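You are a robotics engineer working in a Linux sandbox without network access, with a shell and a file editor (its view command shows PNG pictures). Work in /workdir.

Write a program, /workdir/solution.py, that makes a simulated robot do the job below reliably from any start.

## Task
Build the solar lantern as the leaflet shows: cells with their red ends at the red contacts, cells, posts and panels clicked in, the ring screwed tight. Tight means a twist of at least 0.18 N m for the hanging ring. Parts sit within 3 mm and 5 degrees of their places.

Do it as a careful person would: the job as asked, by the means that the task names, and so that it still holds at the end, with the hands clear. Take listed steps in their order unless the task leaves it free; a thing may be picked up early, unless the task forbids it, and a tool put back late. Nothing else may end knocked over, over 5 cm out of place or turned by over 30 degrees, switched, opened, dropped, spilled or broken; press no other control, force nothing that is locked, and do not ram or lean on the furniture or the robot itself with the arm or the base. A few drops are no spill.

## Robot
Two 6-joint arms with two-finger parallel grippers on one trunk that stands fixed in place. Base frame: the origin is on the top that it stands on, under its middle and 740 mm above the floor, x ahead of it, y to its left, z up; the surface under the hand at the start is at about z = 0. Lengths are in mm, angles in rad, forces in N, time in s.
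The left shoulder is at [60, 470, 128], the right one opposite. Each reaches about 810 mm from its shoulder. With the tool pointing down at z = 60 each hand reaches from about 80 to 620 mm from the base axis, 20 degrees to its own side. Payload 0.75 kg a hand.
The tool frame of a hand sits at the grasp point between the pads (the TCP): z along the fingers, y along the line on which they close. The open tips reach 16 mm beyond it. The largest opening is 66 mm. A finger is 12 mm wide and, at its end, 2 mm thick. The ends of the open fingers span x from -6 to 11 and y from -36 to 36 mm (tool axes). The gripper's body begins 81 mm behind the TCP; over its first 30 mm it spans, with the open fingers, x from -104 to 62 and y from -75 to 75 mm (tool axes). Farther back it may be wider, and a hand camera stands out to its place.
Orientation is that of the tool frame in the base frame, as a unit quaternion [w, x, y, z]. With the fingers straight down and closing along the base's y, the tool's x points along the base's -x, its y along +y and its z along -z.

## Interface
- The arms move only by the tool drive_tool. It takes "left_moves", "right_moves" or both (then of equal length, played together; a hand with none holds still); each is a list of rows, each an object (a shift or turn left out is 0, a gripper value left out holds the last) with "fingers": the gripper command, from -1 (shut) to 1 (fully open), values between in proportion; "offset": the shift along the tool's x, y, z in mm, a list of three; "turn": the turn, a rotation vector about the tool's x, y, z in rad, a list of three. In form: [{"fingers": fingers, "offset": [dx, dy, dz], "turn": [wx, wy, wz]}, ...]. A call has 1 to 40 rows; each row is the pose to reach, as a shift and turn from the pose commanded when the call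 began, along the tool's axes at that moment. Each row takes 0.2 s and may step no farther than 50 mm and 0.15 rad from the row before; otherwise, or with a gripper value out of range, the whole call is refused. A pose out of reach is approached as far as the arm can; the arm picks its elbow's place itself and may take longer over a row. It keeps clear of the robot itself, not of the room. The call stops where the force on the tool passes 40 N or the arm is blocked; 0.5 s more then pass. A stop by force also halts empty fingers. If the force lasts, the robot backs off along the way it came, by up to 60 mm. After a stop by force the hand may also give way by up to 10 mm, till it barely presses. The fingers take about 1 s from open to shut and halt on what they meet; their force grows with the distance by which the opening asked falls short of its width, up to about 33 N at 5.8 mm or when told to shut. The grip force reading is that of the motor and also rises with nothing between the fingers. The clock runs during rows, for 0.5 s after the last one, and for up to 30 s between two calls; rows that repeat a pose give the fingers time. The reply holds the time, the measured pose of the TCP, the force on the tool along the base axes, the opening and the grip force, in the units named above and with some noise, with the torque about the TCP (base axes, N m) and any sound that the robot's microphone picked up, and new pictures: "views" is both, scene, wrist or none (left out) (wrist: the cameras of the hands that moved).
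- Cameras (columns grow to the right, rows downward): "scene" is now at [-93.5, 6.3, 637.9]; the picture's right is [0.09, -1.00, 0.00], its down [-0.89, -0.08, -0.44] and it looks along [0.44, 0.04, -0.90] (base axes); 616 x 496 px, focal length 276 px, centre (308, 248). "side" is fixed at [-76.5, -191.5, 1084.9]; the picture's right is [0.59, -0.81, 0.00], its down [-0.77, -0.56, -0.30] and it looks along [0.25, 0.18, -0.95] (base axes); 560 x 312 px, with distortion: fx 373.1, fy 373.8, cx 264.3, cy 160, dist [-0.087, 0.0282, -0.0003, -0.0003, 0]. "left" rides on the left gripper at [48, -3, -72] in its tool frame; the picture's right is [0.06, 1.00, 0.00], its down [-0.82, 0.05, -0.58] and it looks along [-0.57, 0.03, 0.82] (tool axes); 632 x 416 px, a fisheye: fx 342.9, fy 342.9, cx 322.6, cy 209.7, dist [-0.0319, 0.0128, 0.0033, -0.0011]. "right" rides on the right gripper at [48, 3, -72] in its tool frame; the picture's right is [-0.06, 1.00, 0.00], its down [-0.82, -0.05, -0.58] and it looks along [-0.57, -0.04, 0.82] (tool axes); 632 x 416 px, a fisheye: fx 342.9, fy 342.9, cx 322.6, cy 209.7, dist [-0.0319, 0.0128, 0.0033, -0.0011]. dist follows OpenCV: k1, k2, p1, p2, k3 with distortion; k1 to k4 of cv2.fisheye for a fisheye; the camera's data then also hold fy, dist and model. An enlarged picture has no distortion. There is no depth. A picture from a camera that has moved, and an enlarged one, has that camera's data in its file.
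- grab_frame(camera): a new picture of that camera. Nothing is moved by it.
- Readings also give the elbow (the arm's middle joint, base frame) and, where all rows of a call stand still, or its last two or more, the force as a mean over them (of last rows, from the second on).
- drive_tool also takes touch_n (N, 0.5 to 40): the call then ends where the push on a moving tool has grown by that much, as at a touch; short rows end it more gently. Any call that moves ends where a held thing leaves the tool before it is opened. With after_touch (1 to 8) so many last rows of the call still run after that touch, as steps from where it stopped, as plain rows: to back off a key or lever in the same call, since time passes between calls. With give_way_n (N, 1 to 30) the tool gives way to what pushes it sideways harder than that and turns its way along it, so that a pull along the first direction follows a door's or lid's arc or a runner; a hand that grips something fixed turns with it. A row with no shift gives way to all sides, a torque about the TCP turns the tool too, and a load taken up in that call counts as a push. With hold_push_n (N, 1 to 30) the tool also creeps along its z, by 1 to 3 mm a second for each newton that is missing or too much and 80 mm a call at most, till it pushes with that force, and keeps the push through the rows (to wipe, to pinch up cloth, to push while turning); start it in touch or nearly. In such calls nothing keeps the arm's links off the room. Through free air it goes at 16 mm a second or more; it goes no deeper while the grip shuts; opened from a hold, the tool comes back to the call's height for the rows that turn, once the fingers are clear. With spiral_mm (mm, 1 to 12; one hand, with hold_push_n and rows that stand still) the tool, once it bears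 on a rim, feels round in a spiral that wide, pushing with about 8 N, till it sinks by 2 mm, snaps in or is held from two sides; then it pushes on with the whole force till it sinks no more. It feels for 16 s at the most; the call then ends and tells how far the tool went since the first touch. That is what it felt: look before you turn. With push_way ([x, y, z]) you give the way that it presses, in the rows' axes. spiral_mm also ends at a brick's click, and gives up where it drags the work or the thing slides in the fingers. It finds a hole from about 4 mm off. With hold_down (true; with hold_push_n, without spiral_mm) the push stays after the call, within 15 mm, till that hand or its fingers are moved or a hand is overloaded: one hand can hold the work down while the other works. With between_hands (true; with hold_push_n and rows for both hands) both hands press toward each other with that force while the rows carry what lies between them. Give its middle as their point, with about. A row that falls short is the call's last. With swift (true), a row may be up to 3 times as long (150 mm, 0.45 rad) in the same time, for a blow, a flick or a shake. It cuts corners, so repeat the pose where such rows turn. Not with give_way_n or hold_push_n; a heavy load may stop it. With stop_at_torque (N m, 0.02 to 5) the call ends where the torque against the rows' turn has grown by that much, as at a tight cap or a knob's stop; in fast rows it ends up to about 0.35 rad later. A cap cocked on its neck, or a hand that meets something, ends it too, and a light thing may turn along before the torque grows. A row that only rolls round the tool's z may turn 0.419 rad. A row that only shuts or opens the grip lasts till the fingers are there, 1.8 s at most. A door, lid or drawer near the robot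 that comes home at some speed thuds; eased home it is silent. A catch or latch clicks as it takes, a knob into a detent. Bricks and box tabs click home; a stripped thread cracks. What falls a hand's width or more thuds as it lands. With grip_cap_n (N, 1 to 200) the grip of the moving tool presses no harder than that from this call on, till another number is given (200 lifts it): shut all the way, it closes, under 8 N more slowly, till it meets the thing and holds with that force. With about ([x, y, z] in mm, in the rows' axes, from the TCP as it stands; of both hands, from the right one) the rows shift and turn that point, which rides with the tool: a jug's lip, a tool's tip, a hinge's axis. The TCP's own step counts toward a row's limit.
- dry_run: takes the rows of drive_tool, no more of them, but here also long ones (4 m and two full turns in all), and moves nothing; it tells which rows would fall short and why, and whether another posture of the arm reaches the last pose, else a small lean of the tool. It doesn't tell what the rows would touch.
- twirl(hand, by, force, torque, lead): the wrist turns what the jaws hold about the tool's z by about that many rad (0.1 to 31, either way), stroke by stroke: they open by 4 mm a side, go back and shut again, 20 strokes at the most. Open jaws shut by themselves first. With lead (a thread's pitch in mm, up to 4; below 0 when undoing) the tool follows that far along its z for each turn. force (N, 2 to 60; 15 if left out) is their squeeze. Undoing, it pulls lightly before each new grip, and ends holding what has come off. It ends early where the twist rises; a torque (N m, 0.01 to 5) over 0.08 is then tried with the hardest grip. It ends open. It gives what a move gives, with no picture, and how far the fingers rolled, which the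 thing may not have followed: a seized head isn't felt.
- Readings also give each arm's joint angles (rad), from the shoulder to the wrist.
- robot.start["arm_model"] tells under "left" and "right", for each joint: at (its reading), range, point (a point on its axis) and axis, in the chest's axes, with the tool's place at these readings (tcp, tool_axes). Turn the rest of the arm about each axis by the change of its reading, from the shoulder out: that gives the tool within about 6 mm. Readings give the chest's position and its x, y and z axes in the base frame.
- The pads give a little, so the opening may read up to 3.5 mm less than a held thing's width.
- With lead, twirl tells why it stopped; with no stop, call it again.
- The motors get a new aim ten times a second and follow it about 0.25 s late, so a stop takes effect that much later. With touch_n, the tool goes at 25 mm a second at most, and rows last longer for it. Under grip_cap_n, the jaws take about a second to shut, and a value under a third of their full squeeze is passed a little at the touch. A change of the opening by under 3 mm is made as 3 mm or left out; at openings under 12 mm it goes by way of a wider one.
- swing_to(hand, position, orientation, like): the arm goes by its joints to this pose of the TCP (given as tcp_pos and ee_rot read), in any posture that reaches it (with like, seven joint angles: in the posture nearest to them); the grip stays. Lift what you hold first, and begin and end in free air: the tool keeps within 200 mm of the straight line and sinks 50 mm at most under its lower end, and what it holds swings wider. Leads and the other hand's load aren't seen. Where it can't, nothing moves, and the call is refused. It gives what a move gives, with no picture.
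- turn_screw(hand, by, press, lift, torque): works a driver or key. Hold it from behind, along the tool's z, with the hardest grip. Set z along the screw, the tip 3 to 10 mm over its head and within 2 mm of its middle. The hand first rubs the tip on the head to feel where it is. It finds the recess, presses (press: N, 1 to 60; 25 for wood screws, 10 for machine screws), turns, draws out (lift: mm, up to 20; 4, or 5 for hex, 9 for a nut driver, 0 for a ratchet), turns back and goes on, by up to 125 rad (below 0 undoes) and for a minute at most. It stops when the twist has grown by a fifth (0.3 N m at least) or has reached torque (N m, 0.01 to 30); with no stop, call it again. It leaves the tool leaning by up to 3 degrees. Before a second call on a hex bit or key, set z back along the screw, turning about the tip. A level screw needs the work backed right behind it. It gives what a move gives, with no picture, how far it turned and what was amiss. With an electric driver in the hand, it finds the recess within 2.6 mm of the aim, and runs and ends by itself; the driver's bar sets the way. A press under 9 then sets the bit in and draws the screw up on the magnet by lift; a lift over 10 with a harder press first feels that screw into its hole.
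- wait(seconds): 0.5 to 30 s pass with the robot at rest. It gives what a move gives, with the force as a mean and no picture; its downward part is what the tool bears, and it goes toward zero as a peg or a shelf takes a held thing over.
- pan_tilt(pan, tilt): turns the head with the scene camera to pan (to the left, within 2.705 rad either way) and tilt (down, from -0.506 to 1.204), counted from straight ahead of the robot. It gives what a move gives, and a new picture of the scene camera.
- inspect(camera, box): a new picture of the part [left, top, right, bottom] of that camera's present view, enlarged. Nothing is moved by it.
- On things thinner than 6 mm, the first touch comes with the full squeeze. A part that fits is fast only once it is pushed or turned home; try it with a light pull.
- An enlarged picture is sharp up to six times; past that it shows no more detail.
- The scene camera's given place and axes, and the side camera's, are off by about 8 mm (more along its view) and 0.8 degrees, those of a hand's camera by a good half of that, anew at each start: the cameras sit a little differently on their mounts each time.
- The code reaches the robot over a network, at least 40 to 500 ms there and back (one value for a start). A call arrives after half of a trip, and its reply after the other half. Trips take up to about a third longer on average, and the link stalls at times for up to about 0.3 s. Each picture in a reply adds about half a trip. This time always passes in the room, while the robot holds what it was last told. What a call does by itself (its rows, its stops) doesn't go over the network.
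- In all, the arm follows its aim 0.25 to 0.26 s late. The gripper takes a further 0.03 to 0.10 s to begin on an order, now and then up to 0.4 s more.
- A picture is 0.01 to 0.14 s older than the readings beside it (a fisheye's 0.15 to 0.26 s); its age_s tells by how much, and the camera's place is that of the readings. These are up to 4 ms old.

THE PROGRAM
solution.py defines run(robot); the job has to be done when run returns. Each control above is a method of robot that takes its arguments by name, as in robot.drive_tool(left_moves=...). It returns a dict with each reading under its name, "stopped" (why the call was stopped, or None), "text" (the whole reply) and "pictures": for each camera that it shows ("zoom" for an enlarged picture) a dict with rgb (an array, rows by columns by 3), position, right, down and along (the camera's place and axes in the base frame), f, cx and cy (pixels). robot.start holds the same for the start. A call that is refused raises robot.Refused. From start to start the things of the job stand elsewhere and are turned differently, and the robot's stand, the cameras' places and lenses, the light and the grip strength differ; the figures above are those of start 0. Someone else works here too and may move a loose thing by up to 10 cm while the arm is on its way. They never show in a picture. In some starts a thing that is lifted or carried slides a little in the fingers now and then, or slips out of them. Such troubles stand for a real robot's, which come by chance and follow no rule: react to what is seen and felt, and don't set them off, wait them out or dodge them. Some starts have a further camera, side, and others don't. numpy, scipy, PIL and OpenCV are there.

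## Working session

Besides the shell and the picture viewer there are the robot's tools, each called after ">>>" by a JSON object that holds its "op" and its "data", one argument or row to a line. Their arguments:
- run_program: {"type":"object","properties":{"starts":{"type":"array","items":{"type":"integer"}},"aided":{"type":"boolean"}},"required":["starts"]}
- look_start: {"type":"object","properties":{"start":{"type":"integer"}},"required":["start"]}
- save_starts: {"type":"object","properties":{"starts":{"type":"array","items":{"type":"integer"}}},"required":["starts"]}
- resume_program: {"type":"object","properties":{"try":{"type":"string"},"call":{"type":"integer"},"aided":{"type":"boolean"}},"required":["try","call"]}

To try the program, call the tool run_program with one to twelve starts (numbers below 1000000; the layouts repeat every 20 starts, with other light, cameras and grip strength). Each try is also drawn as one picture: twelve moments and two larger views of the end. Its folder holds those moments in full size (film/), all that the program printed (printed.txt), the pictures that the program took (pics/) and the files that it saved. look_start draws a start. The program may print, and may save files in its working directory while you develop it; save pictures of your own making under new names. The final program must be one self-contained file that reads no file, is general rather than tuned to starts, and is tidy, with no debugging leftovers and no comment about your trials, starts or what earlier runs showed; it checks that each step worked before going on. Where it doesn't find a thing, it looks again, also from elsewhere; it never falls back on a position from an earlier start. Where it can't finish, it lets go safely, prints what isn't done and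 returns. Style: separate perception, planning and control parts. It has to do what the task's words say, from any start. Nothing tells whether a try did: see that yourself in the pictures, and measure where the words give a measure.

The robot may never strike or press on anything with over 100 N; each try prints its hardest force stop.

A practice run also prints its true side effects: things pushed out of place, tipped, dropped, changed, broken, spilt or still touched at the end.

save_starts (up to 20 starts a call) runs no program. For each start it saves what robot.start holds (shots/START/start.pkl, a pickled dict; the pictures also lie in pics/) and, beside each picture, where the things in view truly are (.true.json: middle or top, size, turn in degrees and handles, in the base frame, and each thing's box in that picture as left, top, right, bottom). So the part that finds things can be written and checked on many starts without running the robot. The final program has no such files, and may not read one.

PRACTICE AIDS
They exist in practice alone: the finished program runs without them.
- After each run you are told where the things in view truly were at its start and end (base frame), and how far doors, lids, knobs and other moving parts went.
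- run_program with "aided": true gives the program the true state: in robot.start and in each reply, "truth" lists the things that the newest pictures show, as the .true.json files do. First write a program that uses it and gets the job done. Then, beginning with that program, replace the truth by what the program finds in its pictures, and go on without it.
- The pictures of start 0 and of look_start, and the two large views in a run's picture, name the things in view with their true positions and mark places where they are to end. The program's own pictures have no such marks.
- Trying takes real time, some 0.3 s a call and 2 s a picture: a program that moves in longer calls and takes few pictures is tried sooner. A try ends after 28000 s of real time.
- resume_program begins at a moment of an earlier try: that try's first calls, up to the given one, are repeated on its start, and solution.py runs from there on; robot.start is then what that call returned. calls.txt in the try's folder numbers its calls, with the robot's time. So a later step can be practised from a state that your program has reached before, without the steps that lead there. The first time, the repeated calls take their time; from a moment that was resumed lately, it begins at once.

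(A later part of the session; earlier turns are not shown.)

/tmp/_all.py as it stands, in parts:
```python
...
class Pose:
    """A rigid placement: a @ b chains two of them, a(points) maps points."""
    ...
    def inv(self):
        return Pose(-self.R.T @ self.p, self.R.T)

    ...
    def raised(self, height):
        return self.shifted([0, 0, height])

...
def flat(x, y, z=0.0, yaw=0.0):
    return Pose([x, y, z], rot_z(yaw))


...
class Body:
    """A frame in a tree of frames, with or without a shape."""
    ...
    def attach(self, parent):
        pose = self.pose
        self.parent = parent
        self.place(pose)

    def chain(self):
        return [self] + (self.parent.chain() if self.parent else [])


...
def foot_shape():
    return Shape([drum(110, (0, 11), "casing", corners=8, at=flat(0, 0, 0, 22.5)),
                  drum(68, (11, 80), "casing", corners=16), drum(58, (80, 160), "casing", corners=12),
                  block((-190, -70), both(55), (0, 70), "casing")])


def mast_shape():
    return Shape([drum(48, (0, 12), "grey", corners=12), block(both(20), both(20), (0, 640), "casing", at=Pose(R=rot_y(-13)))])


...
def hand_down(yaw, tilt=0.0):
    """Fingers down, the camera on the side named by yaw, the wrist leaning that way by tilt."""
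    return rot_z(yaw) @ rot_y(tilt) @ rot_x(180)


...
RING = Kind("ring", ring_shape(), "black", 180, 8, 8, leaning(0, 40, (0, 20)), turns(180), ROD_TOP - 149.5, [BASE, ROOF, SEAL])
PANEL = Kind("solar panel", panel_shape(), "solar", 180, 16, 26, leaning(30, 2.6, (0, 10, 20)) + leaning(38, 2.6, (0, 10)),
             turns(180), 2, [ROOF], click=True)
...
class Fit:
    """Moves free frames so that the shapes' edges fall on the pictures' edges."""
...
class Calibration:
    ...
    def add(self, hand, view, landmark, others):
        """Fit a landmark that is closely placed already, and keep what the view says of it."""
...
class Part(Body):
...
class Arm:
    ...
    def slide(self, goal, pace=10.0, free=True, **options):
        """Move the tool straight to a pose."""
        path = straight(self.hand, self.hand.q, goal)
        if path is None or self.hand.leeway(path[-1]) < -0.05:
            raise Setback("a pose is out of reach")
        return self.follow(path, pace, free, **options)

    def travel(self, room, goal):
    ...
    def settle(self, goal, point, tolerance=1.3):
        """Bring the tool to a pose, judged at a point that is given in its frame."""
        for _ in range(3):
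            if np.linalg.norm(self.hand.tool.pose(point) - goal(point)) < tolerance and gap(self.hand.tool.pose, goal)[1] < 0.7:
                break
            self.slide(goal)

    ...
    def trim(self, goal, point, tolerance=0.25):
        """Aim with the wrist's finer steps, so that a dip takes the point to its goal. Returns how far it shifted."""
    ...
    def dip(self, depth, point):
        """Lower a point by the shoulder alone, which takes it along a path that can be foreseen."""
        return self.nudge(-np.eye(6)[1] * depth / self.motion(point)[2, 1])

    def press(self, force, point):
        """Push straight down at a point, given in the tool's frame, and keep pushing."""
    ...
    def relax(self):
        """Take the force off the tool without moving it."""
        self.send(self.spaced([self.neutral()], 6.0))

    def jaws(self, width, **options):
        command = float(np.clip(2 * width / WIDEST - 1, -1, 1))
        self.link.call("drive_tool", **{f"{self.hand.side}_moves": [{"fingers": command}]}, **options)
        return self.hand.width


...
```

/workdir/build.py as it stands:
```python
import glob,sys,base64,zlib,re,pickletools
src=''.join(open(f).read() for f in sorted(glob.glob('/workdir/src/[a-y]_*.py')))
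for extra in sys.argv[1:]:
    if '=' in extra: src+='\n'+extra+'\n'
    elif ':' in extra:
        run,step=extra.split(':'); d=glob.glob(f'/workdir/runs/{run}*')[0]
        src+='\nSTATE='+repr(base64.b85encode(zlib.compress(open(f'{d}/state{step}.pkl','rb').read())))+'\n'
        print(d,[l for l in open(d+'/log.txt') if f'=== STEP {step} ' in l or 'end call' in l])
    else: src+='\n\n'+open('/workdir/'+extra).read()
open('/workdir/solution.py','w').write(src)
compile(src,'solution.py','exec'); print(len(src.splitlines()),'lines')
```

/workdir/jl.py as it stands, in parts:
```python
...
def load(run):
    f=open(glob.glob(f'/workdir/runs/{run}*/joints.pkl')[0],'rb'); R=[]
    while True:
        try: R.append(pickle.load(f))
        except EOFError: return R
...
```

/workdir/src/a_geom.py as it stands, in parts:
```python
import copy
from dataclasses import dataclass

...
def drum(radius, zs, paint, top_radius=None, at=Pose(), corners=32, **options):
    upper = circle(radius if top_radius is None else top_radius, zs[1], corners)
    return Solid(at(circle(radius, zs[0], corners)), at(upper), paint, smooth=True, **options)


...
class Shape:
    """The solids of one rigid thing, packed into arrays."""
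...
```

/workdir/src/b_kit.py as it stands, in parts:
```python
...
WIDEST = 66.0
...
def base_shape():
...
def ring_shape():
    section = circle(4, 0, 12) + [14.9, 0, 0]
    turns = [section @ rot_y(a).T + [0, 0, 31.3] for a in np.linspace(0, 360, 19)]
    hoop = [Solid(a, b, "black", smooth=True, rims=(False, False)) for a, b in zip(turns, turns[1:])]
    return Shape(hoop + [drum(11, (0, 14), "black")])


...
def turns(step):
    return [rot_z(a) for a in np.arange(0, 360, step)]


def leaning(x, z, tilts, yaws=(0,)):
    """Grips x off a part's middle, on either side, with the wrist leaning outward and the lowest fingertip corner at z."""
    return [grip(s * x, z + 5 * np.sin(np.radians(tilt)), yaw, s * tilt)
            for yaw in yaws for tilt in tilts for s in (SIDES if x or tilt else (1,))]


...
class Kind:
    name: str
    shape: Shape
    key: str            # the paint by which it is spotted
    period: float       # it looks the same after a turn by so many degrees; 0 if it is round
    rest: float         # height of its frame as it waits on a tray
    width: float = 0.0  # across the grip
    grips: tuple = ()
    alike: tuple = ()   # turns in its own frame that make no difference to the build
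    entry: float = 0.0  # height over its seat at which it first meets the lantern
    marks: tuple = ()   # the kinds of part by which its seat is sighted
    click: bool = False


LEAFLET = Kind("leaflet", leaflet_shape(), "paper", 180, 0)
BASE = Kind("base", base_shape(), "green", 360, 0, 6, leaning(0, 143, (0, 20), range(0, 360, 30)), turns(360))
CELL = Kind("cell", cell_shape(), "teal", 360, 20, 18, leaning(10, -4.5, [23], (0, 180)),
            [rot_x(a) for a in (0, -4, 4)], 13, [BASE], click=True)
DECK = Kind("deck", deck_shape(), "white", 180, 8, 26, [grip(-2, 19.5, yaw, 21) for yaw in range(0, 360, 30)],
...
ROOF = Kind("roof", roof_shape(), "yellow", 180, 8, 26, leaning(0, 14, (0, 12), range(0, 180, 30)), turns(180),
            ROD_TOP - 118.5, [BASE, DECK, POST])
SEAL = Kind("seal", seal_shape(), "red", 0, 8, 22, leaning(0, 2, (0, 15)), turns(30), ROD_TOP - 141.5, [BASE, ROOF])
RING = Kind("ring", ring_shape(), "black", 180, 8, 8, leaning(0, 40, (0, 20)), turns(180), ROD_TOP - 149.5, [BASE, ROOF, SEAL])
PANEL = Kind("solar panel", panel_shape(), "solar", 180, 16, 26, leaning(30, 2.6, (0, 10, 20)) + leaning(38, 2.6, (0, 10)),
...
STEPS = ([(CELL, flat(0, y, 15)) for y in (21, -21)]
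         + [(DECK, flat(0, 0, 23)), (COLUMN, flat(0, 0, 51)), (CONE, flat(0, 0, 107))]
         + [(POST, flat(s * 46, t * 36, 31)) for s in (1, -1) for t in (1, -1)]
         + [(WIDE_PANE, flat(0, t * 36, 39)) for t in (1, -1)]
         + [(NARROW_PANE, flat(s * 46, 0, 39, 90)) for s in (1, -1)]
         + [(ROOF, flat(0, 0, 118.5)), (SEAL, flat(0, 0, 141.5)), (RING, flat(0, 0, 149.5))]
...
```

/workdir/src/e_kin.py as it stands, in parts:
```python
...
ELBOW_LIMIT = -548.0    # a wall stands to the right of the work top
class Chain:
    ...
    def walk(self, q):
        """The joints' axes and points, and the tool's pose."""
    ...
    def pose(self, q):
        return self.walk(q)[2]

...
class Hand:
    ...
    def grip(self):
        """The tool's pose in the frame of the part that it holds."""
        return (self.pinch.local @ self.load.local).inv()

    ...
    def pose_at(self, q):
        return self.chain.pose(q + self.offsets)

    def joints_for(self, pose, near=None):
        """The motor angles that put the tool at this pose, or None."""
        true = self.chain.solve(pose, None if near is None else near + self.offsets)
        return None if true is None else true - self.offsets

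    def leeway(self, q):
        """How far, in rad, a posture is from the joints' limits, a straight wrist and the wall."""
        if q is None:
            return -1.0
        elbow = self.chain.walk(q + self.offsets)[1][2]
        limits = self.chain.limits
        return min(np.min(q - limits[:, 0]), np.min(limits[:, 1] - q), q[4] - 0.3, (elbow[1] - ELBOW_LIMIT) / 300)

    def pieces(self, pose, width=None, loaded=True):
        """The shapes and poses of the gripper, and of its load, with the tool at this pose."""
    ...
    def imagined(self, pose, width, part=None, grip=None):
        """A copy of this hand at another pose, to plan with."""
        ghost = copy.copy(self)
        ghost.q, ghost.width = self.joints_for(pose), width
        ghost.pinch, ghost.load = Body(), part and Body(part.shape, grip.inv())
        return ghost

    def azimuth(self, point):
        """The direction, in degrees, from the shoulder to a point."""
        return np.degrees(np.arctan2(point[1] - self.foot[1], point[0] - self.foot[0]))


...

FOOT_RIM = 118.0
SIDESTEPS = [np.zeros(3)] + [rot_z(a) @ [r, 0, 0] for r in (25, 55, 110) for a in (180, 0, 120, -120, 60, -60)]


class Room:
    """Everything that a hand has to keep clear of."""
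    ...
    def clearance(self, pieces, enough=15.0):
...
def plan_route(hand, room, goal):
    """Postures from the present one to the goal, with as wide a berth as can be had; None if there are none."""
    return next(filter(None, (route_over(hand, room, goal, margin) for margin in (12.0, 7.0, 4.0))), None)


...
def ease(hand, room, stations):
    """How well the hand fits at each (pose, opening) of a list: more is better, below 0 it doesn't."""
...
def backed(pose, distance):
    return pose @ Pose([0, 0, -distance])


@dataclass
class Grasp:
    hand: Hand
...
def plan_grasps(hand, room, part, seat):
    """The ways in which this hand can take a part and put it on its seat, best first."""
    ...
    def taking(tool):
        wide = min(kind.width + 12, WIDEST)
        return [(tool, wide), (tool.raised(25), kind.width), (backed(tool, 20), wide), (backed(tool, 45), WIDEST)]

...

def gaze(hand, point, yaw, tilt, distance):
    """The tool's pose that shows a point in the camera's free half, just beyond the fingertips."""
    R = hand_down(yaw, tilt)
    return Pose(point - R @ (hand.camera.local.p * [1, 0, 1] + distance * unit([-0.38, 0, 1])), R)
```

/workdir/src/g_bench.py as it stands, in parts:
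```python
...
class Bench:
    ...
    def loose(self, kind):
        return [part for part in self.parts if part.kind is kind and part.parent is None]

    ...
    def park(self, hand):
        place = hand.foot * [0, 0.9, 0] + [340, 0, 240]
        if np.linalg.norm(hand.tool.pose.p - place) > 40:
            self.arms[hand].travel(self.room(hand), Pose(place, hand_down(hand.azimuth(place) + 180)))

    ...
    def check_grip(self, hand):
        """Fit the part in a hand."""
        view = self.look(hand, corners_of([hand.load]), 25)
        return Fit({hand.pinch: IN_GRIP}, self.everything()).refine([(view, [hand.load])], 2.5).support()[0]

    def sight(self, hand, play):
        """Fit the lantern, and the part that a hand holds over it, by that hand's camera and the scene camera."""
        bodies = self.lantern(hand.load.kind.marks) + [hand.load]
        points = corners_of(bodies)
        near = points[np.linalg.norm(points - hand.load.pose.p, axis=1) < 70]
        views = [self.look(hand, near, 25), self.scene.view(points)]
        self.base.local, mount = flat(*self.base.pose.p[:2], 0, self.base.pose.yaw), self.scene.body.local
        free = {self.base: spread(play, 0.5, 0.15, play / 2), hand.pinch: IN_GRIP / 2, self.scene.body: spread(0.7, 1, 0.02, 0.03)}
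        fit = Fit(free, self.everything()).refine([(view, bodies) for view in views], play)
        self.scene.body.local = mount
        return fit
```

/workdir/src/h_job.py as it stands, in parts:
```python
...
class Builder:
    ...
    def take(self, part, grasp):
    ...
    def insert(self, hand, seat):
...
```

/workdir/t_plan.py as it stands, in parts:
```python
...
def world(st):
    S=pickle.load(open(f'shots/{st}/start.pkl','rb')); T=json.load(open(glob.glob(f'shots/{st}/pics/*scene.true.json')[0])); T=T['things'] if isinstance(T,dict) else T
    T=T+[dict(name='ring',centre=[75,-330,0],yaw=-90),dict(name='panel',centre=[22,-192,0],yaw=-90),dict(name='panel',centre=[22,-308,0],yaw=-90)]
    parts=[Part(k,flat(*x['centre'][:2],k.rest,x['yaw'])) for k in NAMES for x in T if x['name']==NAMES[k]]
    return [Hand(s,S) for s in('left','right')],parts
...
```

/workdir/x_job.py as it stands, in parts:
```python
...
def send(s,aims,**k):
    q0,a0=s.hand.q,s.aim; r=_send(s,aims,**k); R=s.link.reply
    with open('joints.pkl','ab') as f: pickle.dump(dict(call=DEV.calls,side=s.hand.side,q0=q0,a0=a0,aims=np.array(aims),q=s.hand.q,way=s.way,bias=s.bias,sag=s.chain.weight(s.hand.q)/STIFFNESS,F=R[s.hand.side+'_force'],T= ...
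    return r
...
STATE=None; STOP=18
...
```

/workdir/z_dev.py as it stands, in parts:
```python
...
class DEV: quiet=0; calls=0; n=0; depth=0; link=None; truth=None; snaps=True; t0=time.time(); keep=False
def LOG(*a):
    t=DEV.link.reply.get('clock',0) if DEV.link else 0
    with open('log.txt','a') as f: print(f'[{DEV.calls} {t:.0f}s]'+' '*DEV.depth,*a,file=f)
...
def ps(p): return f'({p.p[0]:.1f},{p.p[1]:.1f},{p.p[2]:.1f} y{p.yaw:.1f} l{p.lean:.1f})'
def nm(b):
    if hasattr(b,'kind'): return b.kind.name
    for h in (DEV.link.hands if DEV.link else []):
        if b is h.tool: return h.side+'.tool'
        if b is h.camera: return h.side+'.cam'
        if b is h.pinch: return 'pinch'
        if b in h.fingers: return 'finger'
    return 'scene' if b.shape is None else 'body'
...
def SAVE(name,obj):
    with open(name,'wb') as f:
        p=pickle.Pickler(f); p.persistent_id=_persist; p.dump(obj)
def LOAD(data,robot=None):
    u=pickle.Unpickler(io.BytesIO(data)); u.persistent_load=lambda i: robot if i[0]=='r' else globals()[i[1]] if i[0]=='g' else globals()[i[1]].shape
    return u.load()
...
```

```bash
cd /workdir && cat > /tmp/r.py <<'E'
import sys; sys.argv=['x']
exec(open('/workdir/t_plan.py').read().split("if __name__")[0])
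hands,parts=world(6); h=hands[1]
print(h.chain.limits)
job,_=None,None
ring=[p for p in parts if p.kind is RING][0]
fix=[Body(foot_shape(),Pose(h.foot)) for h in hands]+[Body(mast_shape(),flat(22,0))]
room=Room(fix+[p for p in parts if p.kind is PANEL])
for yaw in (0,90,180,270):
  for tilt in (0,10,20,30):
    for s in (1,-1):
      t=ring.pose@grip(0,40,yaw,s*tilt); q=h.joints_for(t)
      print(yaw,s*tilt,None if q is None else (q,round(h.leeway(q),2),round(room.clearance(h.pieces(t,20)),1)))
      if tilt==0: break
for z in (50,100,150,200,215,230):
    r=[r for r in range(100,700,5) if h.leeway(h.joints_for(Pose(h.foot+[r*.6,r*.8,z],hand_down(53+180))))>0.01]
    print(z,min(r),max(r))
E
python3 /tmp/r.py; grep -o "ring([^)]*)" runs/01[5-8]*/log.txt | head; grep -o "solar panel([^)]*)" runs/01[5-8]*/log.txt | head -6
```

```text
[[-3.05  3.05]
 [-1.82  1.22]
 [ 0.03  3.11]
 [-3.05  3.05]
 [-1.83  2.2 ]
 [-3.05  3.05]]
0 0 (array([ 1.47, -0.6 ,  2.68, -0.  ,  1.06, -0.11]), np.float64(-0.14), 15.0)
0 10 (array([ 1.43, -0.78,  2.77,  0.03,  0.98, -0.16]), np.float64(-0.29), np.float64(3.6))
0 -10 (array([ 1.49, -0.43,  2.58, -0.02,  1.16, -0.08]), np.float64(0.03), 15.0)
0 20 (array([ 1.35, -0.98,  2.87,  0.09,  0.91, -0.26]), np.float64(-0.44), np.float64(-8.7))
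0 -20 (array([ 1.5 , -0.27,  2.49, -0.02,  1.26, -0.06]), np.float64(0.19), 15.0)
0 30 (array([ 1.15, -1.2 ,  2.96,  0.26,  0.91, -0.53]), np.float64(-0.52), np.float64(-19.0))
0 -30 (array([ 1.51, -0.11,  2.41, -0.03,  1.37, -0.05]), np.float64(0.35), 15.0)
90 0 (array([ 1.48, -0.61,  2.68, -0.  ,  1.07, -1.66]), np.float64(-0.15), np.float64(6.9))
90 10 (array([ 1.23, -0.56,  2.67,  0.18,  1.1 , -2.01]), np.float64(-0.08), np.float64(6.9))
90 -10 (array([ 1.74, -0.59,  2.69, -0.2 ,  1.08, -1.3 ]), np.float64(-0.13), np.float64(6.9))
90 20 (array([ 1.02, -0.47,  2.65,  0.32,  1.17, -2.28]), np.float64(0.03), np.float64(11.8))
90 -20 (array([ 1.98, -0.51,  2.68, -0.35,  1.14, -0.99]), np.float64(-0.03), np.float64(6.9))
90 30 (array([ 0.86, -0.34,  2.62,  0.41,  1.25, -2.49]), np.float64(0.15), np.float64(14.7))
90 -30 (array([ 2.17, -0.39,  2.67, -0.46,  1.22, -0.74]), np.float64(0.1), np.float64(10.4))
180 0 (array([ 1.46, -0.62,  2.69, -0.  ,  1.07,  3.03]), np.float64(-0.15), np.float64(7.0))
180 10 (array([ 1.49, -0.45,  2.59, -0.02,  1.17,  3.06]), np.float64(-0.01), 15.0)
180 -10 (array([ 1.42, -0.8 ,  2.78,  0.03,  0.99,  2.98]), np.float64(-0.31), np.float64(-13.7))
180 20 (array([ 1.5 , -0.28,  2.5 , -0.03,  1.27,  3.08]), np.float64(-0.03), 15.0)
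180 -20 (array([ 1.34, -1.  ,  2.88,  0.1 ,  0.93,  2.87]), np.float64(-0.45), np.float64(-37.5))
180 30 (array([ 1.51, -0.13,  2.42, -0.03,  1.37,  3.09]), np.float64(-0.04), 15.0)
180 -30 (array([ 1.11, -1.22,  2.97,  0.28,  0.93,  2.57]), np.float64(-0.52), np.float64(-25.5))
270 0 (array([ 1.45, -0.61,  2.68,  0.  ,  1.07,  1.45]), np.float64(-0.14), np.float64(6.9))
270 10 (array([ 1.72, -0.6 ,  2.69, -0.19,  1.08,  1.81]), np.float64(-0.13), np.float64(6.9))
270 -10 (array([ 1.2 , -0.55,  2.67,  0.18,  1.1 ,  1.11]), np.float64(-0.07), np.float64(8.9))
270 20 (array([ 1.96, -0.52,  2.68, -0.35,  1.14,  2.13]), np.float64(-0.04), np.float64(6.9))
270 -20 (array([ 1.  , -0.45,  2.64,  0.32,  1.17,  0.84]), np.float64(0.04), np.float64(12.6))
270 30 (array([ 2.15, -0.41,  2.67, -0.46,  1.22,  2.38]), np.float64(0.08), np.float64(8.7))
270 -30 (array([ 0.84, -0.32,  2.61,  0.41,  1.24,  0.63]), np.float64(0.17), 15.0)
50 155 590
100 185 580
150 200 560
200 210 540
215 210 530
230 210 525
runs/018_start3/log.txt:ring(68.2,-331.5,8.0 y-90.3 l0.8)
runs/018_start6/log.txt:ring(76.9,-331.3,8.0 y-90.8 l0.7)
runs/018_start3/log.txt:solar panel(15.2,-192.4,16.3 y-90.2 l2.8)
runs/018_start3/log.txt:solar panel(14.9,-308.6,16.4 y-90.0 l3.2)
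runs/018_start6/log.txt:solar panel(23.9,-308.4,16.1 y-90.2 l2.8)
runs/018_start6/log.txt:solar panel(22.3,-192.3,16.1 y-86.2 l2.1)
```

```bash
cd /workdir && grep -B1 "truth:" runs/019_start6/log.txt | grep refine | sed 's/.*; base/base/'; grep "truth:" runs/019_start6/log.txt | cut -c1-100 | head -3; python3 - <<'E'
import json,glob
T=json.load(open(glob.glob('/workdir/shots/6/pics/*scene.true.json')[0])); T=T['things'] if isinstance(T,dict) else T
seen=set()
for x in T:
    if x['name'] not in seen: seen.add(x['name']); print({k:v for k,v in x.items() if k!='box'})
E
```

```text
base 0.0 0.1 -0.3 |-0.1 0.1 0.0; cell 0.4 0.0 -0.2 |0.6 1.0 -0.1
base 0.1 -0.5 -0.1 |-0.1 -0.1 -0.1; deck -0.2 0.1 -0.7 |-0.2 -0.2 -0.1
base -0.4 -0.0 0.4 |-0.2 -0.1 -0.0; LED column 1.0 0.5 -0.9 |-0.0 -0.6 -3.5
base 0.1 0.0 1.0 |-0.3 -0.2 -0.1; mirror cone -0.0 -0.1 -1.6 |0.5 -0.3 0.0
base -0.4 -0.3 0.2 |-0.2 0.5 0.1; post -0.1 0.2 1.5 |-0.4 0.5 -0.2
base -0.8 -0.2 0.4 |-0.4 0.5 -0.1; post 0.4 -0.0 1.5 |-0.5 0.3 0.0
base -0.6 -0.1 0.1 |-0.3 0.1 -0.0; post 0.1 0.1 0.5 |-0.4 0.0 0.1
base -0.2 -0.7 0.8 |-0.3 0.2 -0.1; post 0.4 -0.1 0.2 |-0.3 0.0 0.1
base -0.1 -1.2 -0.5 |-0.5 0.2 0.4; wide pane -2.0 -0.7 -1.0 |-0.4 1.5 -0.8
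base 0.0 -0.1 0.3 |0.0 0.0 -0.1; wide pane -1.2 1.0 -1.0 |0.3 0.2 0.1
base 0.3 -0.3 -0.8 |-0.6 0.1 -0.1; narrow pane -0.3 -0.4 -1.6 |0.5 -1.1 -0.9
base -0.1 -0.4 0.3 |-0.4 0.1 0.0; narrow pane -0.1 0.0 -1.8 |0.3 -1.5 -0.5
base 0.2 0.1 0.8 |0.0 -0.0 0.0; roof 0.9 -0.4 -2.1 |-0.1 0.4 0.5
base -0.8 -0.0 0.6 |0.1 -0.0 0.0; seal 0.3 -0.7 -3.2 |-1.6 -2.4 -0.0
[202 376s] truth: cell [ 5.5  -1.81 -1.38] y-0.5
[258 471s] truth: cell [ 5.06 -1.53 -0.85] y-0.9
[314 558s] truth: LED column [ 5.05 -2.71 -1.26] y-3.8
{'name': 'lantern base', 'centre': [217.0, 59.0, 80.0], 'size': [112.0, 94.0, 161.0], 'yaw': -81.0, 'tilt': 0, 'foot_top_z': [0.0, 161.0]}
{'name': 'lantern deck', 'centre': [105.0, -210.0, 22.0], 'size': [112.0, 92.0, 28.0], 'yaw': -90.0, 'tilt': 0, 'foot_top_z': [8.0, 36.0]}
{'name': 'led column', 'centre': [255.0, -330.0, 36.0], 'size': [24.0, 23.0, 56.0], 'yaw': -90.0, 'tilt': 0, 'foot_top_z': [8.0, 64.0]}
{'name': 'mirror cone', 'centre': [195.0, -330.0, 15.0], 'size': [47.0, 45.0, 14.0], 'yaw': -90.0, 'tilt': 0, 'foot_top_z': [8.0, 22.0]}
{'name': 'wide frosted pane', 'centre': [204.0, 338.0, 50.0], 'size': [85.0, 3.0, 83.0], 'yaw': -90.0, 'tilt': 2, 'foot_top_z': [8.0, 91.0]}
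{'name': 'narrow frosted pane', 'centre': [203.0, 228.0, 50.0], 'size': [65.0, 3.0, 83.0], 'yaw': -90.0, 'tilt': 2, 'foot_top_z': [8.0, 91.0]}
{'name': 'lantern roof', 'centre': [230.0, -210.0, 20.0], 'size': [120.0, 100.0, 23.0], 'yaw': -90.0, 'tilt': 0, 'foot_top_z': [8.0, 31.0]}
{'name': 'red seal', 'centre': [130.0, -330.0, 12.0], 'size': [22.0, 21.0, 8.0], 'yaw': -90.0, 'tilt': 0, 'foot_top_z': [8.0, 16.0]}
{'name': 'lantern cell', 'centre': [42.0, 338.0, 20.0], 'size': [65.0, 18.0, 18.0], 'yaw': -90.0, 'tilt': 0, 'foot_top_z': [11.0, 29.0]}
{'name': 'corner post', 'centre': [122.0, 358.0, 55.0], 'size': [12.0, 12.0, 93.0], 'yaw': -90.0, 'tilt': 0, 'foot_top_z': [9.0, 102.0]}
```

```bash
cd /workdir && python3 - <<'E'
import re
p='src/b_kit.py'; s=open(p).read()
s=s.replace('BASE = Kind("base", base_shape(), "green", 360, 0, 6,','BASE = Kind("base", base_shape(), "green", 360, 1, 6,')
s=s.replace('RING = Kind("ring", ring_shape(), "black", 180, 8, 8, leaning(0, 40, (0, 20)), turns(180),','RING = Kind("ring", ring_shape(), "black", 180, 8, 8, [grip(2, 24)], turns(180),')
open(p,'w').write(s)
p='src/g_bench.py'; s=open(p).read()
s=s.replace("flat(*self.base.pose.p[:2], 0, self.base.pose.yaw)","flat(*self.base.pose.p[:2], BASE.rest, self.base.pose.yaw)")
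open(p,'w').write(s)
E
cat > x_t.py <<'E'
def TT():
    T=DEV.truth or []; T=T['things'] if isinstance(T,dict) else T
    LOG('TRUE','; '.join(f"{x['name']} {x['centre'][:2]} {x['foot_top_z']} y{x['yaw']} t{x['tilt']}" for x in T))
def run(robot):
    job,DEV.calls=LOAD(zlib.decompress(base64.b85decode(STATE)),robot); DEV.bench=b=job.bench; DEV.link=b.link
    L,R=b.link.hands; ring=b.loose(RING)[0]; seat=STEPS[15][1]
    try:
        vertical=RING.grips; RING.grips=leaning(0,34,(15,22)); RING.entry=0
        stage=flat(130,-70,0,-100)
        g=next(plan_grasps(R,b.room(R,[ring]),ring,stage)); job.take(ring,g); arm=b.arms[R]; stage=stage@g.put
        arm.travel(b.room(R),stage.raised(15)@R.grip); b.check_grip(R)
        arm.slide(stage.raised(3)@R.grip); arm.slide(stage.raised(-3)@R.grip,free=False); arm.relax()
        arm.jaws(22); ring.attach(None); R.load=None; ring.local=flat(*ring.pose.p[:2],0,ring.pose.yaw)
        arm.slide(backed(R.tool.pose,45)); b.park(R)
        RING.grips=vertical; RING.entry=10.5
        g=next(plan_grasps(L,b.room(L,[ring]),ring,b.base.pose@seat)); job.take(ring,g); arm=b.arms[L]
        q=L.joints_for(b.base.pose@seat@L.grip); LOG('q',q,'sign',arm.chain.walk(q)[0][5])
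        sign=-np.sign(arm.chain.walk(q)[0][5][2]); q[5]=-2.9*sign
        yaw=(L.pose_at(q)@L.grip.inv()).yaw
        def goal(h): return flat(*(b.base.pose@seat).p,yaw).raised(h)@L.grip
        pt=lambda:L.grip.inv().p
        arm.travel(b.room(L),goal(20)); b.sight(L,3.0); arm.settle(goal(14),pt())
        for _ in range(3):
            b.sight(L,1.0)
            if arm.trim(goal(10.5),pt())<0.6: break
        TT()
        LOG('=== STEP 16 call',DEV.calls); SAVE('state16.pkl',(job,DEV.calls))
        for _ in range(4): arm.dip(3,pt())
        b.sight(L,1.0); arm.relax()
        def roll(angle,pace=0.15,**k):
            n=int(abs(angle)/pace)+1; e=np.eye(6)[5]*sign
            r=arm.send([arm.aim+e*angle*(i+1)/n for i in range(n)][:40],**k); rp=b.link.reply
            LOG(f'roll {angle:.2f} {r} q6 {L.q[5]:.3f} lag {(arm.aim[5]-L.q[5])*sign*1000:.1f} z {L.tool.pose.p[2]:.2f} T',rp['left_torque'],'F',rp['left_force'],'w',L.width)
        arm.press(4,pt())
        for i in range(4): roll(1.4)
        b.sight(L,1.0); TT()
        LOG('=== STEP 17 call',DEV.calls); SAVE('state17.pkl',(job,DEV.calls))
    except Setback as e: print(e)
E
python3 build.py z_dev.py x_job.py x_t.py 019_start6:15
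```

```text
/workdir/runs/019_start6 ['[831 1384s] end call 831 real 800\n']
1827 lines
```

>>> {"op": "resume_program", "data": {
  "try": "019_start6",
  "call": 831,
  "aided": true
}}

```text
start 6: the program crashed; ended at 1385 s after 0 calls; force stops 0; side effects: none; picture: runs/020_start6/film.png
truly, at the start (base frame, mm): lantern base middle [217.0, 59.0, 80.0], turned -81.0 degrees; lantern deck middle [105.0, -210.0, 22.0], turned -90.0 degrees; led column middle [255.0, -330.0, 36.0], turned -90.0 degrees; mirror cone middle [195.0, -330.0, 15.0], turned -90.0 degrees; wide frosted pane middle [204.0, 338.0, 50.0], turned -90.0 degrees; narrow frosted pane middle [203.0, 228.0, 50.0], turned -90.0 degrees; wide frosted pane middle [264.0, 338.0, 50.0], turned -90.0 degrees; narrow frosted pane middle [263.0, 228.0, 50.0], turned -90.0 degrees; lantern roof middle [230.0, -210.0, 20.0], turned -90.0 degrees; red seal middle [130.0, -330.0, 12.0], turned -90.0 degrees; lantern cell middle [42.0, 338.0, 20.0], turned -90.0 degrees; lantern cell middle [42.0, 228.0, 20.0], turned -90.0 degrees; corner post middle [122.0, 358.0, 55.0], turned -90.0 degrees; corner post middle [122.0, 308.0, 55.0], turned -90.0 degrees; corner post middle [122.0, 258.0, 55.0], turned -90.0 degrees; corner post middle [122.0, 208.0, 55.0], turned -90.0 degrees
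truly, at the end (base frame, mm): lantern base middle [217.0, 59.0, 80.0], turned -81.0 degrees; lantern deck middle [218.0, 59.0, 38.0], turned 100.0 degrees; led column middle [218.0, 59.0, 80.0], turned 145.0 degrees; mirror cone middle [218.0, 59.0, 115.0], turned 42.0 degrees; wide frosted pane middle [183.0, 52.0, 82.0], turned -80.0 degrees; narrow frosted pane middle [210.0, 104.0, 82.0], turned 10.0 degrees; wide frosted pane middle [254.0, 65.0, 82.0], turned -80.0 degrees; narrow frosted pane middle [226.0, 14.0, 82.0], turned 10.0 degrees; lantern roof middle [218.0, 59.0, 131.0], turned -80.0 degrees; red seal middle [218.0, 59.0, 146.0], turned 163.0 degrees; lantern cell middle [197.0, 56.0, 16.0], turned -81.0 degrees; lantern cell middle [239.0, 62.0, 15.0], turned -81.0 degrees; corner post middle [175.0, 98.0, 78.0], turned -82.0 degrees; corner post middle [245.0, 110.0, 78.0], turned -79.0 degrees; corner post middle [190.0, 7.0, 78.0], turned -80.0 degrees; corner post middle [262.0, 20.0, 78.0], turned -80.0 degrees
Traceback (most recent call last):
  File "solution.py", line 1797, in run
    g=next(plan_grasps(R,b.room(R,[ring]),ring,stage)); job.take(ring,g); arm=b.arms[R]; stage=stage@g.put
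StopIteration
```

```bash
cd /workdir && cat > off.py <<'E'
"""offline: exec this, then job=state('019',15)"""
import sys,os,glob; sys.path.insert(0,'/workdir')
exec(open('/workdir/dev.py').read())
_keep=(Fit.refine,Fit.acquire,find_parts)
exec(open('/workdir/z_dev.py').read()); Fit.refine,Fit.acquire,find_parts=_keep
def state(run,n):
    d=glob.glob(f'/workdir/runs/{run}*')[0]
    class U(pickle.Unpickler):
        def find_class(s,m,name): return globals()[name] if name in globals() and 'numpy' not in m else super().find_class(m,name)
    u=U(open(f'{d}/state{n}.pkl','rb')); u.persistent_load=lambda i: None if i[0]=='r' else globals()[i[1]] if i[0]=='g' else globals()[i[1]].shape
    return u.load()[0]
E
cat > /tmp/r.py <<'E'
exec(open('/workdir/off.py').read())
job=state('019',15); b=job.bench; L,R=b.link.hands; ring=b.loose(RING)[0]; room=b.room(R,[ring])
print([ (nm(p),ps(p.pose)) for p in b.parts if p.parent is None],[ps(f.pose) for f in b.fixtures])
for g in leaning(0,34,(15,22)):
  for RR in RING.alike:
    for pl in (ring.pose,flat(130,-70,0,-100),flat(130,-100,0,-100),flat(280,-90,0,-120)):
        t=pl@Pose(R=RR)@g; q=R.joints_for(t)
        print(round(R.leeway(q),2),round(room.clearance(R.pieces(t,20)),1),end=' | ')
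    print()
E
python3 /tmp/r.py
```

```text
[('base', '(222.2,57.2,2.1 y-80.4 l0.5)'), ('solar panel', '(23.9,-308.4,16.1 y-90.2 l2.8)'), ('ring', '(76.9,-331.3,8.0 y-90.8 l0.7)'), ('solar panel', '(22.3,-192.3,16.1 y-86.2 l2.1)')] ['(60.1,470.1,0.0 y0.0 l0.0)', '(60.1,-469.9,0.0 y0.0 l0.0)', '(22.0,0.0,0.0 y0.0 l0.0)', '(352.1,134.3,11.8 y-9.3 l1.1)']
0.13 15.0 | 0.75 -3.6 | 0.81 0.7 | 0.64 6.3 | 
-0.37 -28.5 | -0.11 15.0 | -0.05 15.0 | -0.06 15.0 | 
-0.35 2.5 | 0.41 15.0 | 0.38 15.0 | 0.45 15.0 | 
-0.0 15.0 | -0.11 12.6 | -0.05 15.0 | -0.06 8.5 | 
0.24 15.0 | 0.63 -7.6 | 0.7 -3.8 | 0.54 -1.3 | 
-0.47 -35.0 | -0.11 15.0 | -0.04 15.0 | -0.06 15.0 | 
-0.45 -6.1 | 0.23 15.0 | 0.21 15.0 | 0.27 15.0 | 
-0.01 15.0 | -0.11 8.0 | -0.06 15.0 | -0.06 1.0 | 
```

```bash
cd /workdir && cat jl.py; cat > /tmp/r.py <<'E'
exec(open('/workdir/jl.py').read())
import numpy as np
np.set_printoptions(precision=2,suppress=True,linewidth=200)
D=load('019')
for side in ('left','right'):
  for j in range(6):
    X=[];Y=[]
    for d in D:
        if d['side']!=side: continue
        A=np.vstack([d['a0'],d['aims']]); 
        if abs(d['q'][j]-d['q0'][j])<0.004 or abs(d['F'][2])>8: continue
        w=d['way'][j]
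        if abs(d['q'][j]-d['q0'][j])<0.03 and np.sign(d['q'][j]-d['q0'][j])!=w: continue
        s=d['sag'][j]*1000
        X.append([1,s,-w,-w*abs(s)]); Y.append((d['q'][j]-A[-1][j])*1000)
    X=np.array(X);Y=np.array(Y); W=np.ones(len(Y))
    for _ in range(5):
        c=np.linalg.lstsq(np.vstack([X*W[:,None],np.diag([0,1,0,1])*3]),np.r_[Y*W,0,3,0,3*.56],rcond=None)[0]; r=Y-X@c; W=1/np.sqrt(1+(r/3)**2)
    print(side,j,len(Y),c,'mad',round(1.48*np.median(abs(r)),2),'sag range',X[:,1].min().round(1),X[:,1].max().round(1))
print(D[-1]['bias']*1000)
E
python3 /tmp/r.py
```

```text
import pickle,numpy as np,glob
np.set_printoptions(precision=1,suppress=True,linewidth=200)
def load(run):
    f=open(glob.glob(f'/workdir/runs/{run}*/joints.pkl')[0],'rb'); R=[]
    while True:
        try: R.append(pickle.load(f))
        except EOFError: return R
Q=0.001534; J=[0,1,3,4,5,6]
left 0 43 [-1.07  1.    3.53  0.56] mad 1.89 sag range 0.0 0.0
left 1 79 [1.02 0.84 2.17 0.47] mad 2.39 sag range 0.8 24.1
left 2 77 [-0.04  0.99  4.02  0.42] mad 2.55 sag range 7.6 12.6
left 3 49 [-0.19  1.49  0.61  0.51] mad 2.56 sag range -2.2 0.9
left 4 90 [-0.87  0.67  1.35  0.28] mad 2.65 sag range -4.6 4.6
left 5 54 [0.36 0.97 4.25 0.52] mad 3.02 sag range -0.5 0.3
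right 0 21 [0.17 1.   3.6  0.56] mad 1.14 sag range 0.0 0.0
right 1 45 [1.38 0.86 5.17 0.34] mad 2.11 sag range 6.5 24.1
right 2 52 [-12.78   2.4   12.25  -0.74] mad 5.29 sag range 8.0 12.7
right 3 25 [-0.42  1.38  0.19  0.16] mad 1.4 sag range -1.7 1.8
right 4 53 [-0.98  0.39 -1.03  0.81] mad 4.35 sag range -5.6 5.2
right 5 30 [0.19 0.98 4.4  0.54] mad 2.43 sag range -0.1 0.1
[[ 1.41 -3.73  2.27 -0.52 -1.74 -1.81]
 [-0.42 -0.26  1.6  -2.12 -5.21  0.85]]
```

```bash
cd /workdir && cat > /tmp/r.py <<'E'
exec(open('/workdir/jl.py').read())
D=load('019')
for d in D:
    if 759<=d['call']<=775 or 665<=d['call']<=682:
        print(d['call'],'dq',(d['q']-d['q0'])*1000,'aim-q0',(d['aims'][-1]-d['q0'])*1000,'sag',d['sag'][1:3]*1000,len(d['aims']))
E
python3 /tmp/r.py
```

```text
665 dq [  0.7  -2.2  26.4   3.  -23.2   6.7] aim-q0 [ -3.3 -38.2  29.7   6.2 -30.7  14.1] sag [21.5 11.7] 4
669 dq [-0.4 -0.8  0.7 -2.  -8.9 -0.4] aim-q0 [  0.7 -20.5 -10.2  -4.7  -5.3   1.5] sag [21.5 11.7] 2
670 dq [-0.   0.8 -0.9 -0.  11.2 -0.1] aim-q0 [  0.7 -20.5 -10.2  -0.   10.7   1.4] sag [21.5 11.7] 2
671 dq [-0.5 -1.2  1.5 -1.  -7.3 -0.5] aim-q0 [  0.7 -20.5 -10.2  -0.   -7.4   1.5] sag [21.5 11.7] 2
672 dq [-0.1 -0.9  1.5 -0.  -0.6 -0.1] aim-q0 [  0.7 -20.5 -10.2   4.5   6.3   1.4] sag [21.5 11.7] 2
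673 dq [ 0.1 -0.6  1.1  0.  -0.4  0.1] aim-q0 [  0.7 -20.5 -10.2   4.8   0.7   1.4] sag [21.5 11.7] 2
674 dq [-0.   0.1 -0.5 -0.   0.4 -0. ] aim-q0 [  0.7 -20.5 -10.2   4.6   0.7   1.4] sag [21.5 11.7] 2
675 dq [ 0.2 -0.2  0.3  0.  -0.1  0.2] aim-q0 [  0.7 -20.5 -10.2   4.6   0.7   1.4] sag [21.5 11.7] 2
676 dq [-0.   0.1 -0.5 -0.   0.4 -0. ] aim-q0 [  0.7 -20.5 -10.2   4.2   0.7   1.4] sag [21.5 11.7] 2
680 dq [ 0.3 -0.9  4.5  0.  -4.6  0.3] aim-q0 [  0.7 -20.5 -10.2   3.6   6.1   1.4] sag [21.5 11.7] 2
681 dq [ 0.   1.1  1.2 -0.   0.6  0. ] aim-q0 [  0.7 -20.5 -10.2  -0.    6.9   1.4] sag [21.5 11.7] 2
759 dq [  2.  -11.3  43.9  -4.  -32.6  -9. ] aim-q0 [  6.9 -50.8  41.3  -7.  -42.2 -11.8] sag [23.  12.5] 4
763 dq [  0.2  -2.6   3.8  -0.  -11.2   6.2] aim-q0 [ -0.2 -23.4 -11.5   5.8  -9.3  10.1] sag [23.  12.5] 2
764 dq [ 0.4  0.7 -1.  -0.1  8.3  0.4] aim-q0 [ -0.2 -23.4 -11.5   5.3   4.8  -1.3] sag [23.  12.5] 2
765 dq [  0.2  -1.1   5.4  -2.  -15.4   0.2] aim-q0 [ -0.2 -23.4 -11.5   0.9  -8.9  -1.3] sag [23.  12.5] 2
766 dq [ 0.2  0.4  9.2 -0.1  1.4  0.2] aim-q0 [ -0.2 -23.4 -11.5   6.    7.8  -1.3] sag [23.  12.5] 2
767 dq [-0.1 -0.6  6.1  0.  -7.4 -0.2] aim-q0 [ -0.2 -23.4 -11.5   5.5  -3.6  -1.3] sag [23.  12.5] 2
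768 dq [ 0.1  0.  -0.2 -0.  -0.8  0.1] aim-q0 [ -0.2 -23.4 -11.5   5.8  -3.6  -1.3] sag [23.  12.5] 2
772 dq [-0.5 -0.7  1.7  2.1 -2.   0.5] aim-q0 [ -0.2 -23.4 -11.5   0.9   1.2  -1.3] sag [23.  12.6] 2
773 dq [-0.1 -0.5  1.2  0.  -0.7 -0.1] aim-q0 [ -0.2 -23.4 -11.5   0.9   1.6  -1.3] sag [23.  12.6] 2
774 dq [-0.1 -0.5  0.8  0.  -0.3 -0.1] aim-q0 [ -0.2 -23.4 -11.5   0.9   1.2  -1.3] sag [22.9 12.6] 2
775 dq [ 0.7  5.   5.8 -2.2 -2.8  0.7] aim-q0 [ -0.2  -5.2 -11.5   0.9  -3.6  -1.3] sag [23.  12.6] 3
```

```bash
cd /workdir && cat > /tmp/r.py <<'E'
exec(open('/workdir/jl.py').read())
D=load('019')
for side in ('right',):
  for d in D:
    if d['side']!=side: continue
    j=2
    if abs(d['q'][j]-d['q0'][j])<0.004: continue
    print(d['call'],len(d['aims']),f"dq {(d['q'][j]-d['q0'][j])*1000:.0f} way {d['way'][j]:.0f} lag {(d['q'][j]-d['aims'][-1][j])*1000:.1f} sag {d['sag'][j]*1000:.1f} q {d['q'][j]:.2f} Fz {d['F'][2]} {d['load']}",end=' | ' if d['call']%2 else '\n')
E
python3 /tmp/r.py
```

```text
205 33 dq 281 way 1 lag -0.2 sag 9.4 q 2.07 Fz 2.4 None | 210 7 dq 62 way 1 lag -1.0 sag 8.8 q 2.13 Fz 2.6 None
211 6 dq 48 way 1 lag 0.8 sag 8.4 q 2.18 Fz 3.7 None | 213 7 dq -32 way -1 lag 13.3 sag 8.9 q 2.15 Fz -5.5 deck | 217 42 dq -1136 way -1 lag 32.9 sag 12.7 q 1.01 Fz -4.9 deck | 221 4 dq -12 way -1 lag 17.7 sag 12.7 q 1.00 Fz -5.0 deck | 245 2 dq 4 way -1 lag 15.3 sag 12.7 q 1.01 Fz 1.2 deck | 248 18 dq 343 way 1 lag -2.7 sag 12.1 q 1.35 Fz 15.7 deck
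254 8 dq 5 way -1 lag 21.4 sag 12.4 q 1.35 Fz -3.5 None
259 28 dq 789 way 1 lag 2.4 sag 10.4 q 2.13 Fz 3.3 None | 264 7 dq 63 way 1 lag -0.9 sag 9.9 q 2.19 Fz 3.4 None
265 6 dq 51 way 1 lag 2.2 sag 9.4 q 2.25 Fz 2.8 None | 267 7 dq -42 way -1 lag 16.6 sag 10.0 q 2.21 Fz -4.8 LED column | 270 31 dq -1538 way -1 lag 22.1 sag 11.6 q 0.67 Fz -7.0 LED column
274 4 dq 88 way 1 lag 10.9 sag 11.8 q 0.75 Fz 4.6 LED column
280 2 dq -6 way 1 lag 6.9 sag 11.8 q 0.75 Fz -5.3 LED column
286 2 dq -4 way 1 lag 8.4 sag 11.8 q 0.74 Fz 1.5 LED column
287 2 dq 5 way 1 lag 17.2 sag 11.8 q 0.75 Fz 1.2 LED column | 294 2 dq -5 way 1 lag 7.4 sag 11.8 q 0.74 Fz 0.6 LED column
297 2 dq 4 way 1 lag 16.8 sag 11.8 q 0.75 Fz -1.6 LED column | 303 4 dq 11 way 1 lag 23.2 sag 11.8 q 0.76 Fz -4.4 LED column | 304 15 dq 403 way 1 lag 2.2 sag 12.0 q 1.16 Fz 6.8 LED column
310 8 dq -48 way -1 lag 20.4 sag 12.1 q 1.11 Fz -4.4 None
315 26 dq 1249 way 1 lag -0.9 sag 9.8 q 2.36 Fz -1.7 None | 320 7 dq 60 way 1 lag 3.2 sag 9.0 q 2.42 Fz 3.1 None
321 6 dq 40 way 1 lag 1.2 sag 8.4 q 2.46 Fz 3.8 None | 323 7 dq -39 way -1 lag 14.8 sag 9.2 q 2.42 Fz -4.5 mirror cone | 326 32 dq -1822 way -1 lag 15.2 sag 11.6 q 0.60 Fz -6.0 mirror cone
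330 4 dq 80 way 1 lag 13.7 sag 11.7 q 0.68 Fz 4.0 mirror cone
342 2 dq 8 way 1 lag 20.2 sag 11.8 q 0.69 Fz -4.2 mirror cone
343 2 dq 12 way 1 lag 24.5 sag 11.8 q 0.70 Fz 2.6 mirror cone | 347 2 dq 6 way 1 lag 18.4 sag 11.8 q 0.71 Fz 2.6 mirror cone | 348 2 dq 7 way 1 lag 18.7 sag 11.8 q 0.72 Fz 3.9 mirror cone
352 2 dq 6 way 1 lag 18.3 sag 11.8 q 0.73 Fz 3.8 mirror cone
354 9 dq 195 way 1 lag 1.9 sag 12.0 q 0.92 Fz 2.5 mirror cone
360 8 dq -116 way -1 lag 17.2 sag 11.9 q 0.81 Fz -4.1 None
366 31 dq 983 way 1 lag 2.0 sag 12.1 q 1.79 Fz 2.7 None
744 18 dq 504 way 1 lag 4.6 sag 10.9 q 2.31 Fz 3.6 None
749 7 dq 24 way 1 lag 6.3 sag 10.2 q 2.33 Fz 2.7 None | 750 6 dq 10 way 1 lag 1.6 sag 9.7 q 2.34 Fz 3.7 None
752 7 dq -36 way -1 lag 18.1 sag 10.4 q 2.31 Fz -4.9 roof
755 24 dq -1467 way -1 lag 17.3 sag 12.5 q 0.84 Fz -5.2 roof | 759 4 dq 44 way 1 lag 2.7 sag 12.5 q 0.88 Fz 2.8 roof | 765 2 dq 5 way 1 lag 16.9 sag 12.5 q 0.88 Fz 2.1 roof | 766 2 dq 9 way 1 lag 20.7 sag 12.5 q 0.89 Fz -0.7 roof
767 2 dq 6 way 1 lag 17.6 sag 12.5 q 0.90 Fz 2.2 roof | 775 3 dq 6 way 1 lag 17.3 sag 12.6 q 0.91 Fz -4.0 roof | 776 8 dq 142 way 1 lag 2.3 sag 12.6 q 1.05 Fz 3.1 roof
782 8 dq -67 way -1 lag 20.7 sag 12.6 q 0.99 Fz -3.9 None
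787 22 dq 1451 way 1 lag 7.4 sag 9.4 q 2.45 Fz -0.7 None | 792 7 dq 58 way 1 lag 5.8 sag 8.7 q 2.50 Fz 2.8 None
793 6 dq 43 way 1 lag 3.5 sag 8.0 q 2.55 Fz 3.2 None | 795 7 dq -39 way -1 lag 13.6 sag 8.8 q 2.51 Fz -4.4 seal | 798 28 dq -1618 way -1 lag 27.9 sag 12.1 q 0.89 Fz -4.2 seal
802 4 dq 36 way 1 lag 10.0 sag 12.1 q 0.93 Fz 3.2 seal
803 3 dq -6 way -1 lag 19.4 sag 12.1 q 0.92 Fz -4.8 seal | 821 6 dq 79 way 1 lag -1.0 sag 12.2 q 1.00 Fz -0.4 seal | 827 8 dq -89 way -1 lag 26.3 sag 12.1 q 0.91 Fz -4.3 None | 
```

```bash
cd /workdir && python3 - <<'E'
p='src/e_kin.py'; s=open(p).read()
a=s.index('@dataclass\nclass Grasp'); b=s.index('def gaze(')
s=s[:a]+'''def taking(kind, tool):
    """The (pose, opening) pairs that a hand goes through to take a part."""
    wide = min(kind.width + 12, WIDEST)
    return [(tool, wide), (tool.raised(25), kind.width), (backed(tool, 20), wide), (backed(tool, 45), WIDEST)]


def putting(kind, tool, entry):
    loose = kind.width + SLACK
    return [(tool, loose), (backed(tool, 15), loose), (backed(tool, 40), loose), (tool.raised(entry + 10), kind.width)]


def ranked(hand, room, options):
    """Those of the (choice, stations) options that fit, as (ease, choice), the easiest first."""
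    eased = [(ease(hand, room, stations), choice) for choice, stations in options]
    return sorted([entry for entry in eased if entry[0] >= 0], key=lambda entry: -entry[0])


def ways_to_put(hand, room, kind, grip, place, entry):
    """The poses in which a part, so gripped, can be put in a place."""
    poses = [place @ Pose(R=R) for R in kind.alike]
    return ranked(hand, room, [(pose, putting(kind, pose @ grip, entry)) for pose in poses])


@dataclass
class Grasp:
    hand: Hand
    grip: Pose      # the tool in the part's frame
    take: Pose      # the turn that relabels the part's frame before it is taken
    put: Pose       # where the part is to end


def plan_grasp(hand, room, part, grips, place, entry):
    """The best way for a hand to take a part and put it in a place, or None."""
    kind, grasps = part.kind, []
    for grip in grips:
        takes = ranked(hand, room, [(Pose(R=R), taking(kind, part.pose @ Pose(R=R) @ grip)) for R in kind.alike])
        puts = takes and ways_to_put(hand, room, kind, grip, place, entry)
        if puts:
            grasps.append((takes[0][0] + puts[0][0] - 0.02 * (180 - grip.lean), Grasp(hand, grip, takes[0][1], puts[0][1])))
    for _, grasp in sorted(grasps, key=lambda entry: -entry[0]):
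        laden = hand.imagined((part.pose @ grasp.take @ grasp.grip).raised(25), kind.width, part, grasp.grip)
        if plan_route(laden, room, (grasp.put @ grasp.grip).raised(entry + 10)):
            return grasp
    return None


def plan_fitting(hands, room, part, seat):
    """A grasp that takes a part to its seat, by the nearer hand if that can; None if there is none."""
    nearest = sorted(hands, key=lambda hand: np.linalg.norm(hand.foot - part.pose.p))
    return next(filter(None, (plan_grasp(hand, room, part, part.kind.grips, seat, part.kind.entry) for hand in nearest)), None)


def plan_detour(hands, room, part, seat, spots):
    """A grasp that sets a part down on one of the spots, from where a new grasp takes it to its seat."""
    kind = part.kind
    for spot in spots:
        for hand in hands:
            for turn in (0, 35, -35, 90):
                place = flat(*spot, kind.stand, hand.azimuth(spot) + turn)
                grasp = plan_grasp(hand, room, part, kind.grips + kind.spare, place, 0)
                if grasp and plan_fitting(hands, room, Part(kind, grasp.put), seat):
                    return grasp
    return None


'''+s[b:]
s=s.replace("FOOT_RIM = 118.0\n","FOOT_RIM = 118.0\nSLACK = 2.5     # how far the jaws open to let go\n")
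s=s.replace('''"""How far, in rad, a posture is from the joints' limits, a straight wrist and the wall."""''','''"""How far, in rad, a posture is from the joints' limits, a straight elbow or wrist, and the wall."""''')
s=s.replace("return min(np.min(q - limits[:, 0]), np.min(limits[:, 1] - q), q[4] - 0.3, (elbow[1] - ELBOW_LIMIT) / 300)",
"return min(*(q - limits[:, 0]), *(limits[:, 1] - q), (q[2] - 0.4) / 3, q[4] - 0.3, (elbow[1] - ELBOW_LIMIT) / 300)")
open(p,'w').write(s)
p='src/b_kit.py'; s=open(p).read()
s=s.replace('''    click: bool = False
''','''    click: bool = False
    spare: list = field(default_factory=list)   # grips that only serve to move it elsewhere
    stand: float = 0.0  # height of its frame on the bare work top
''')
s=s.replace("    grips: tuple = ()\n","    grips: list = field(default_factory=list)\n")
s=s.replace("ROD_TOP - 149.5, [BASE, ROOF, SEAL])","ROD_TOP - 149.5, [BASE, ROOF, SEAL],\n            spare=leaning(0, 34, (15, 22)))")
s=s.replace("13, [BASE], click=True)","13, [BASE], click=True, stand=9)")
open(p,'w').write(s)
p='src/a_geom.py'; s=open(p).read()
s=s.replace("import dataclass","import dataclass, field"); open(p,'w').write(s)
E
cat > /tmp/r.py <<'E'
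exec(open('/workdir/off.py').read())
job=state('019',15); b=job.bench; L,R=b.link.hands; ring=b.loose(RING)[0]
room=Room([x for x in b.fixtures+b.parts if x is not ring])
spots=[(x,y) for x in range(100,330,30) for y in range(-115,130,30)]
probe=Shape([drum(1,(20,21),'black')])
spots=sorted(spots,key=lambda s:-Room([x for x in b.fixtures+b.parts if x is not ring]).clearance([(probe,flat(*s,200))],150))
for s in spots[:12]:
    t=time.time(); g=plan_detour([R,L],room,ring,b.base.pose@STEPS[15][1],[s]); print(s,g and (ps(g.put),g.hand.side),round(time.time()-t,1))
E
python3 /tmp/r.py
```

```text
(250, -115) None 0.8
(280, -115) None 0.8
(220, -115) None 0.7
(190, -115) None 0.7
(100, -115) None 0.8
(160, -115) None 0.7
(310, -115) None 0.9
(100, -85) ('(100.0,-85.0,0.0 y-95.9 l0.0)', 'right') 0.6
(310, -85) None 0.8
(130, -115) None 0.8
(100, -55) ('(100.0,-55.0,0.0 y-95.5 l0.0)', 'right') 0.6
(250, -85) None 0.8
```

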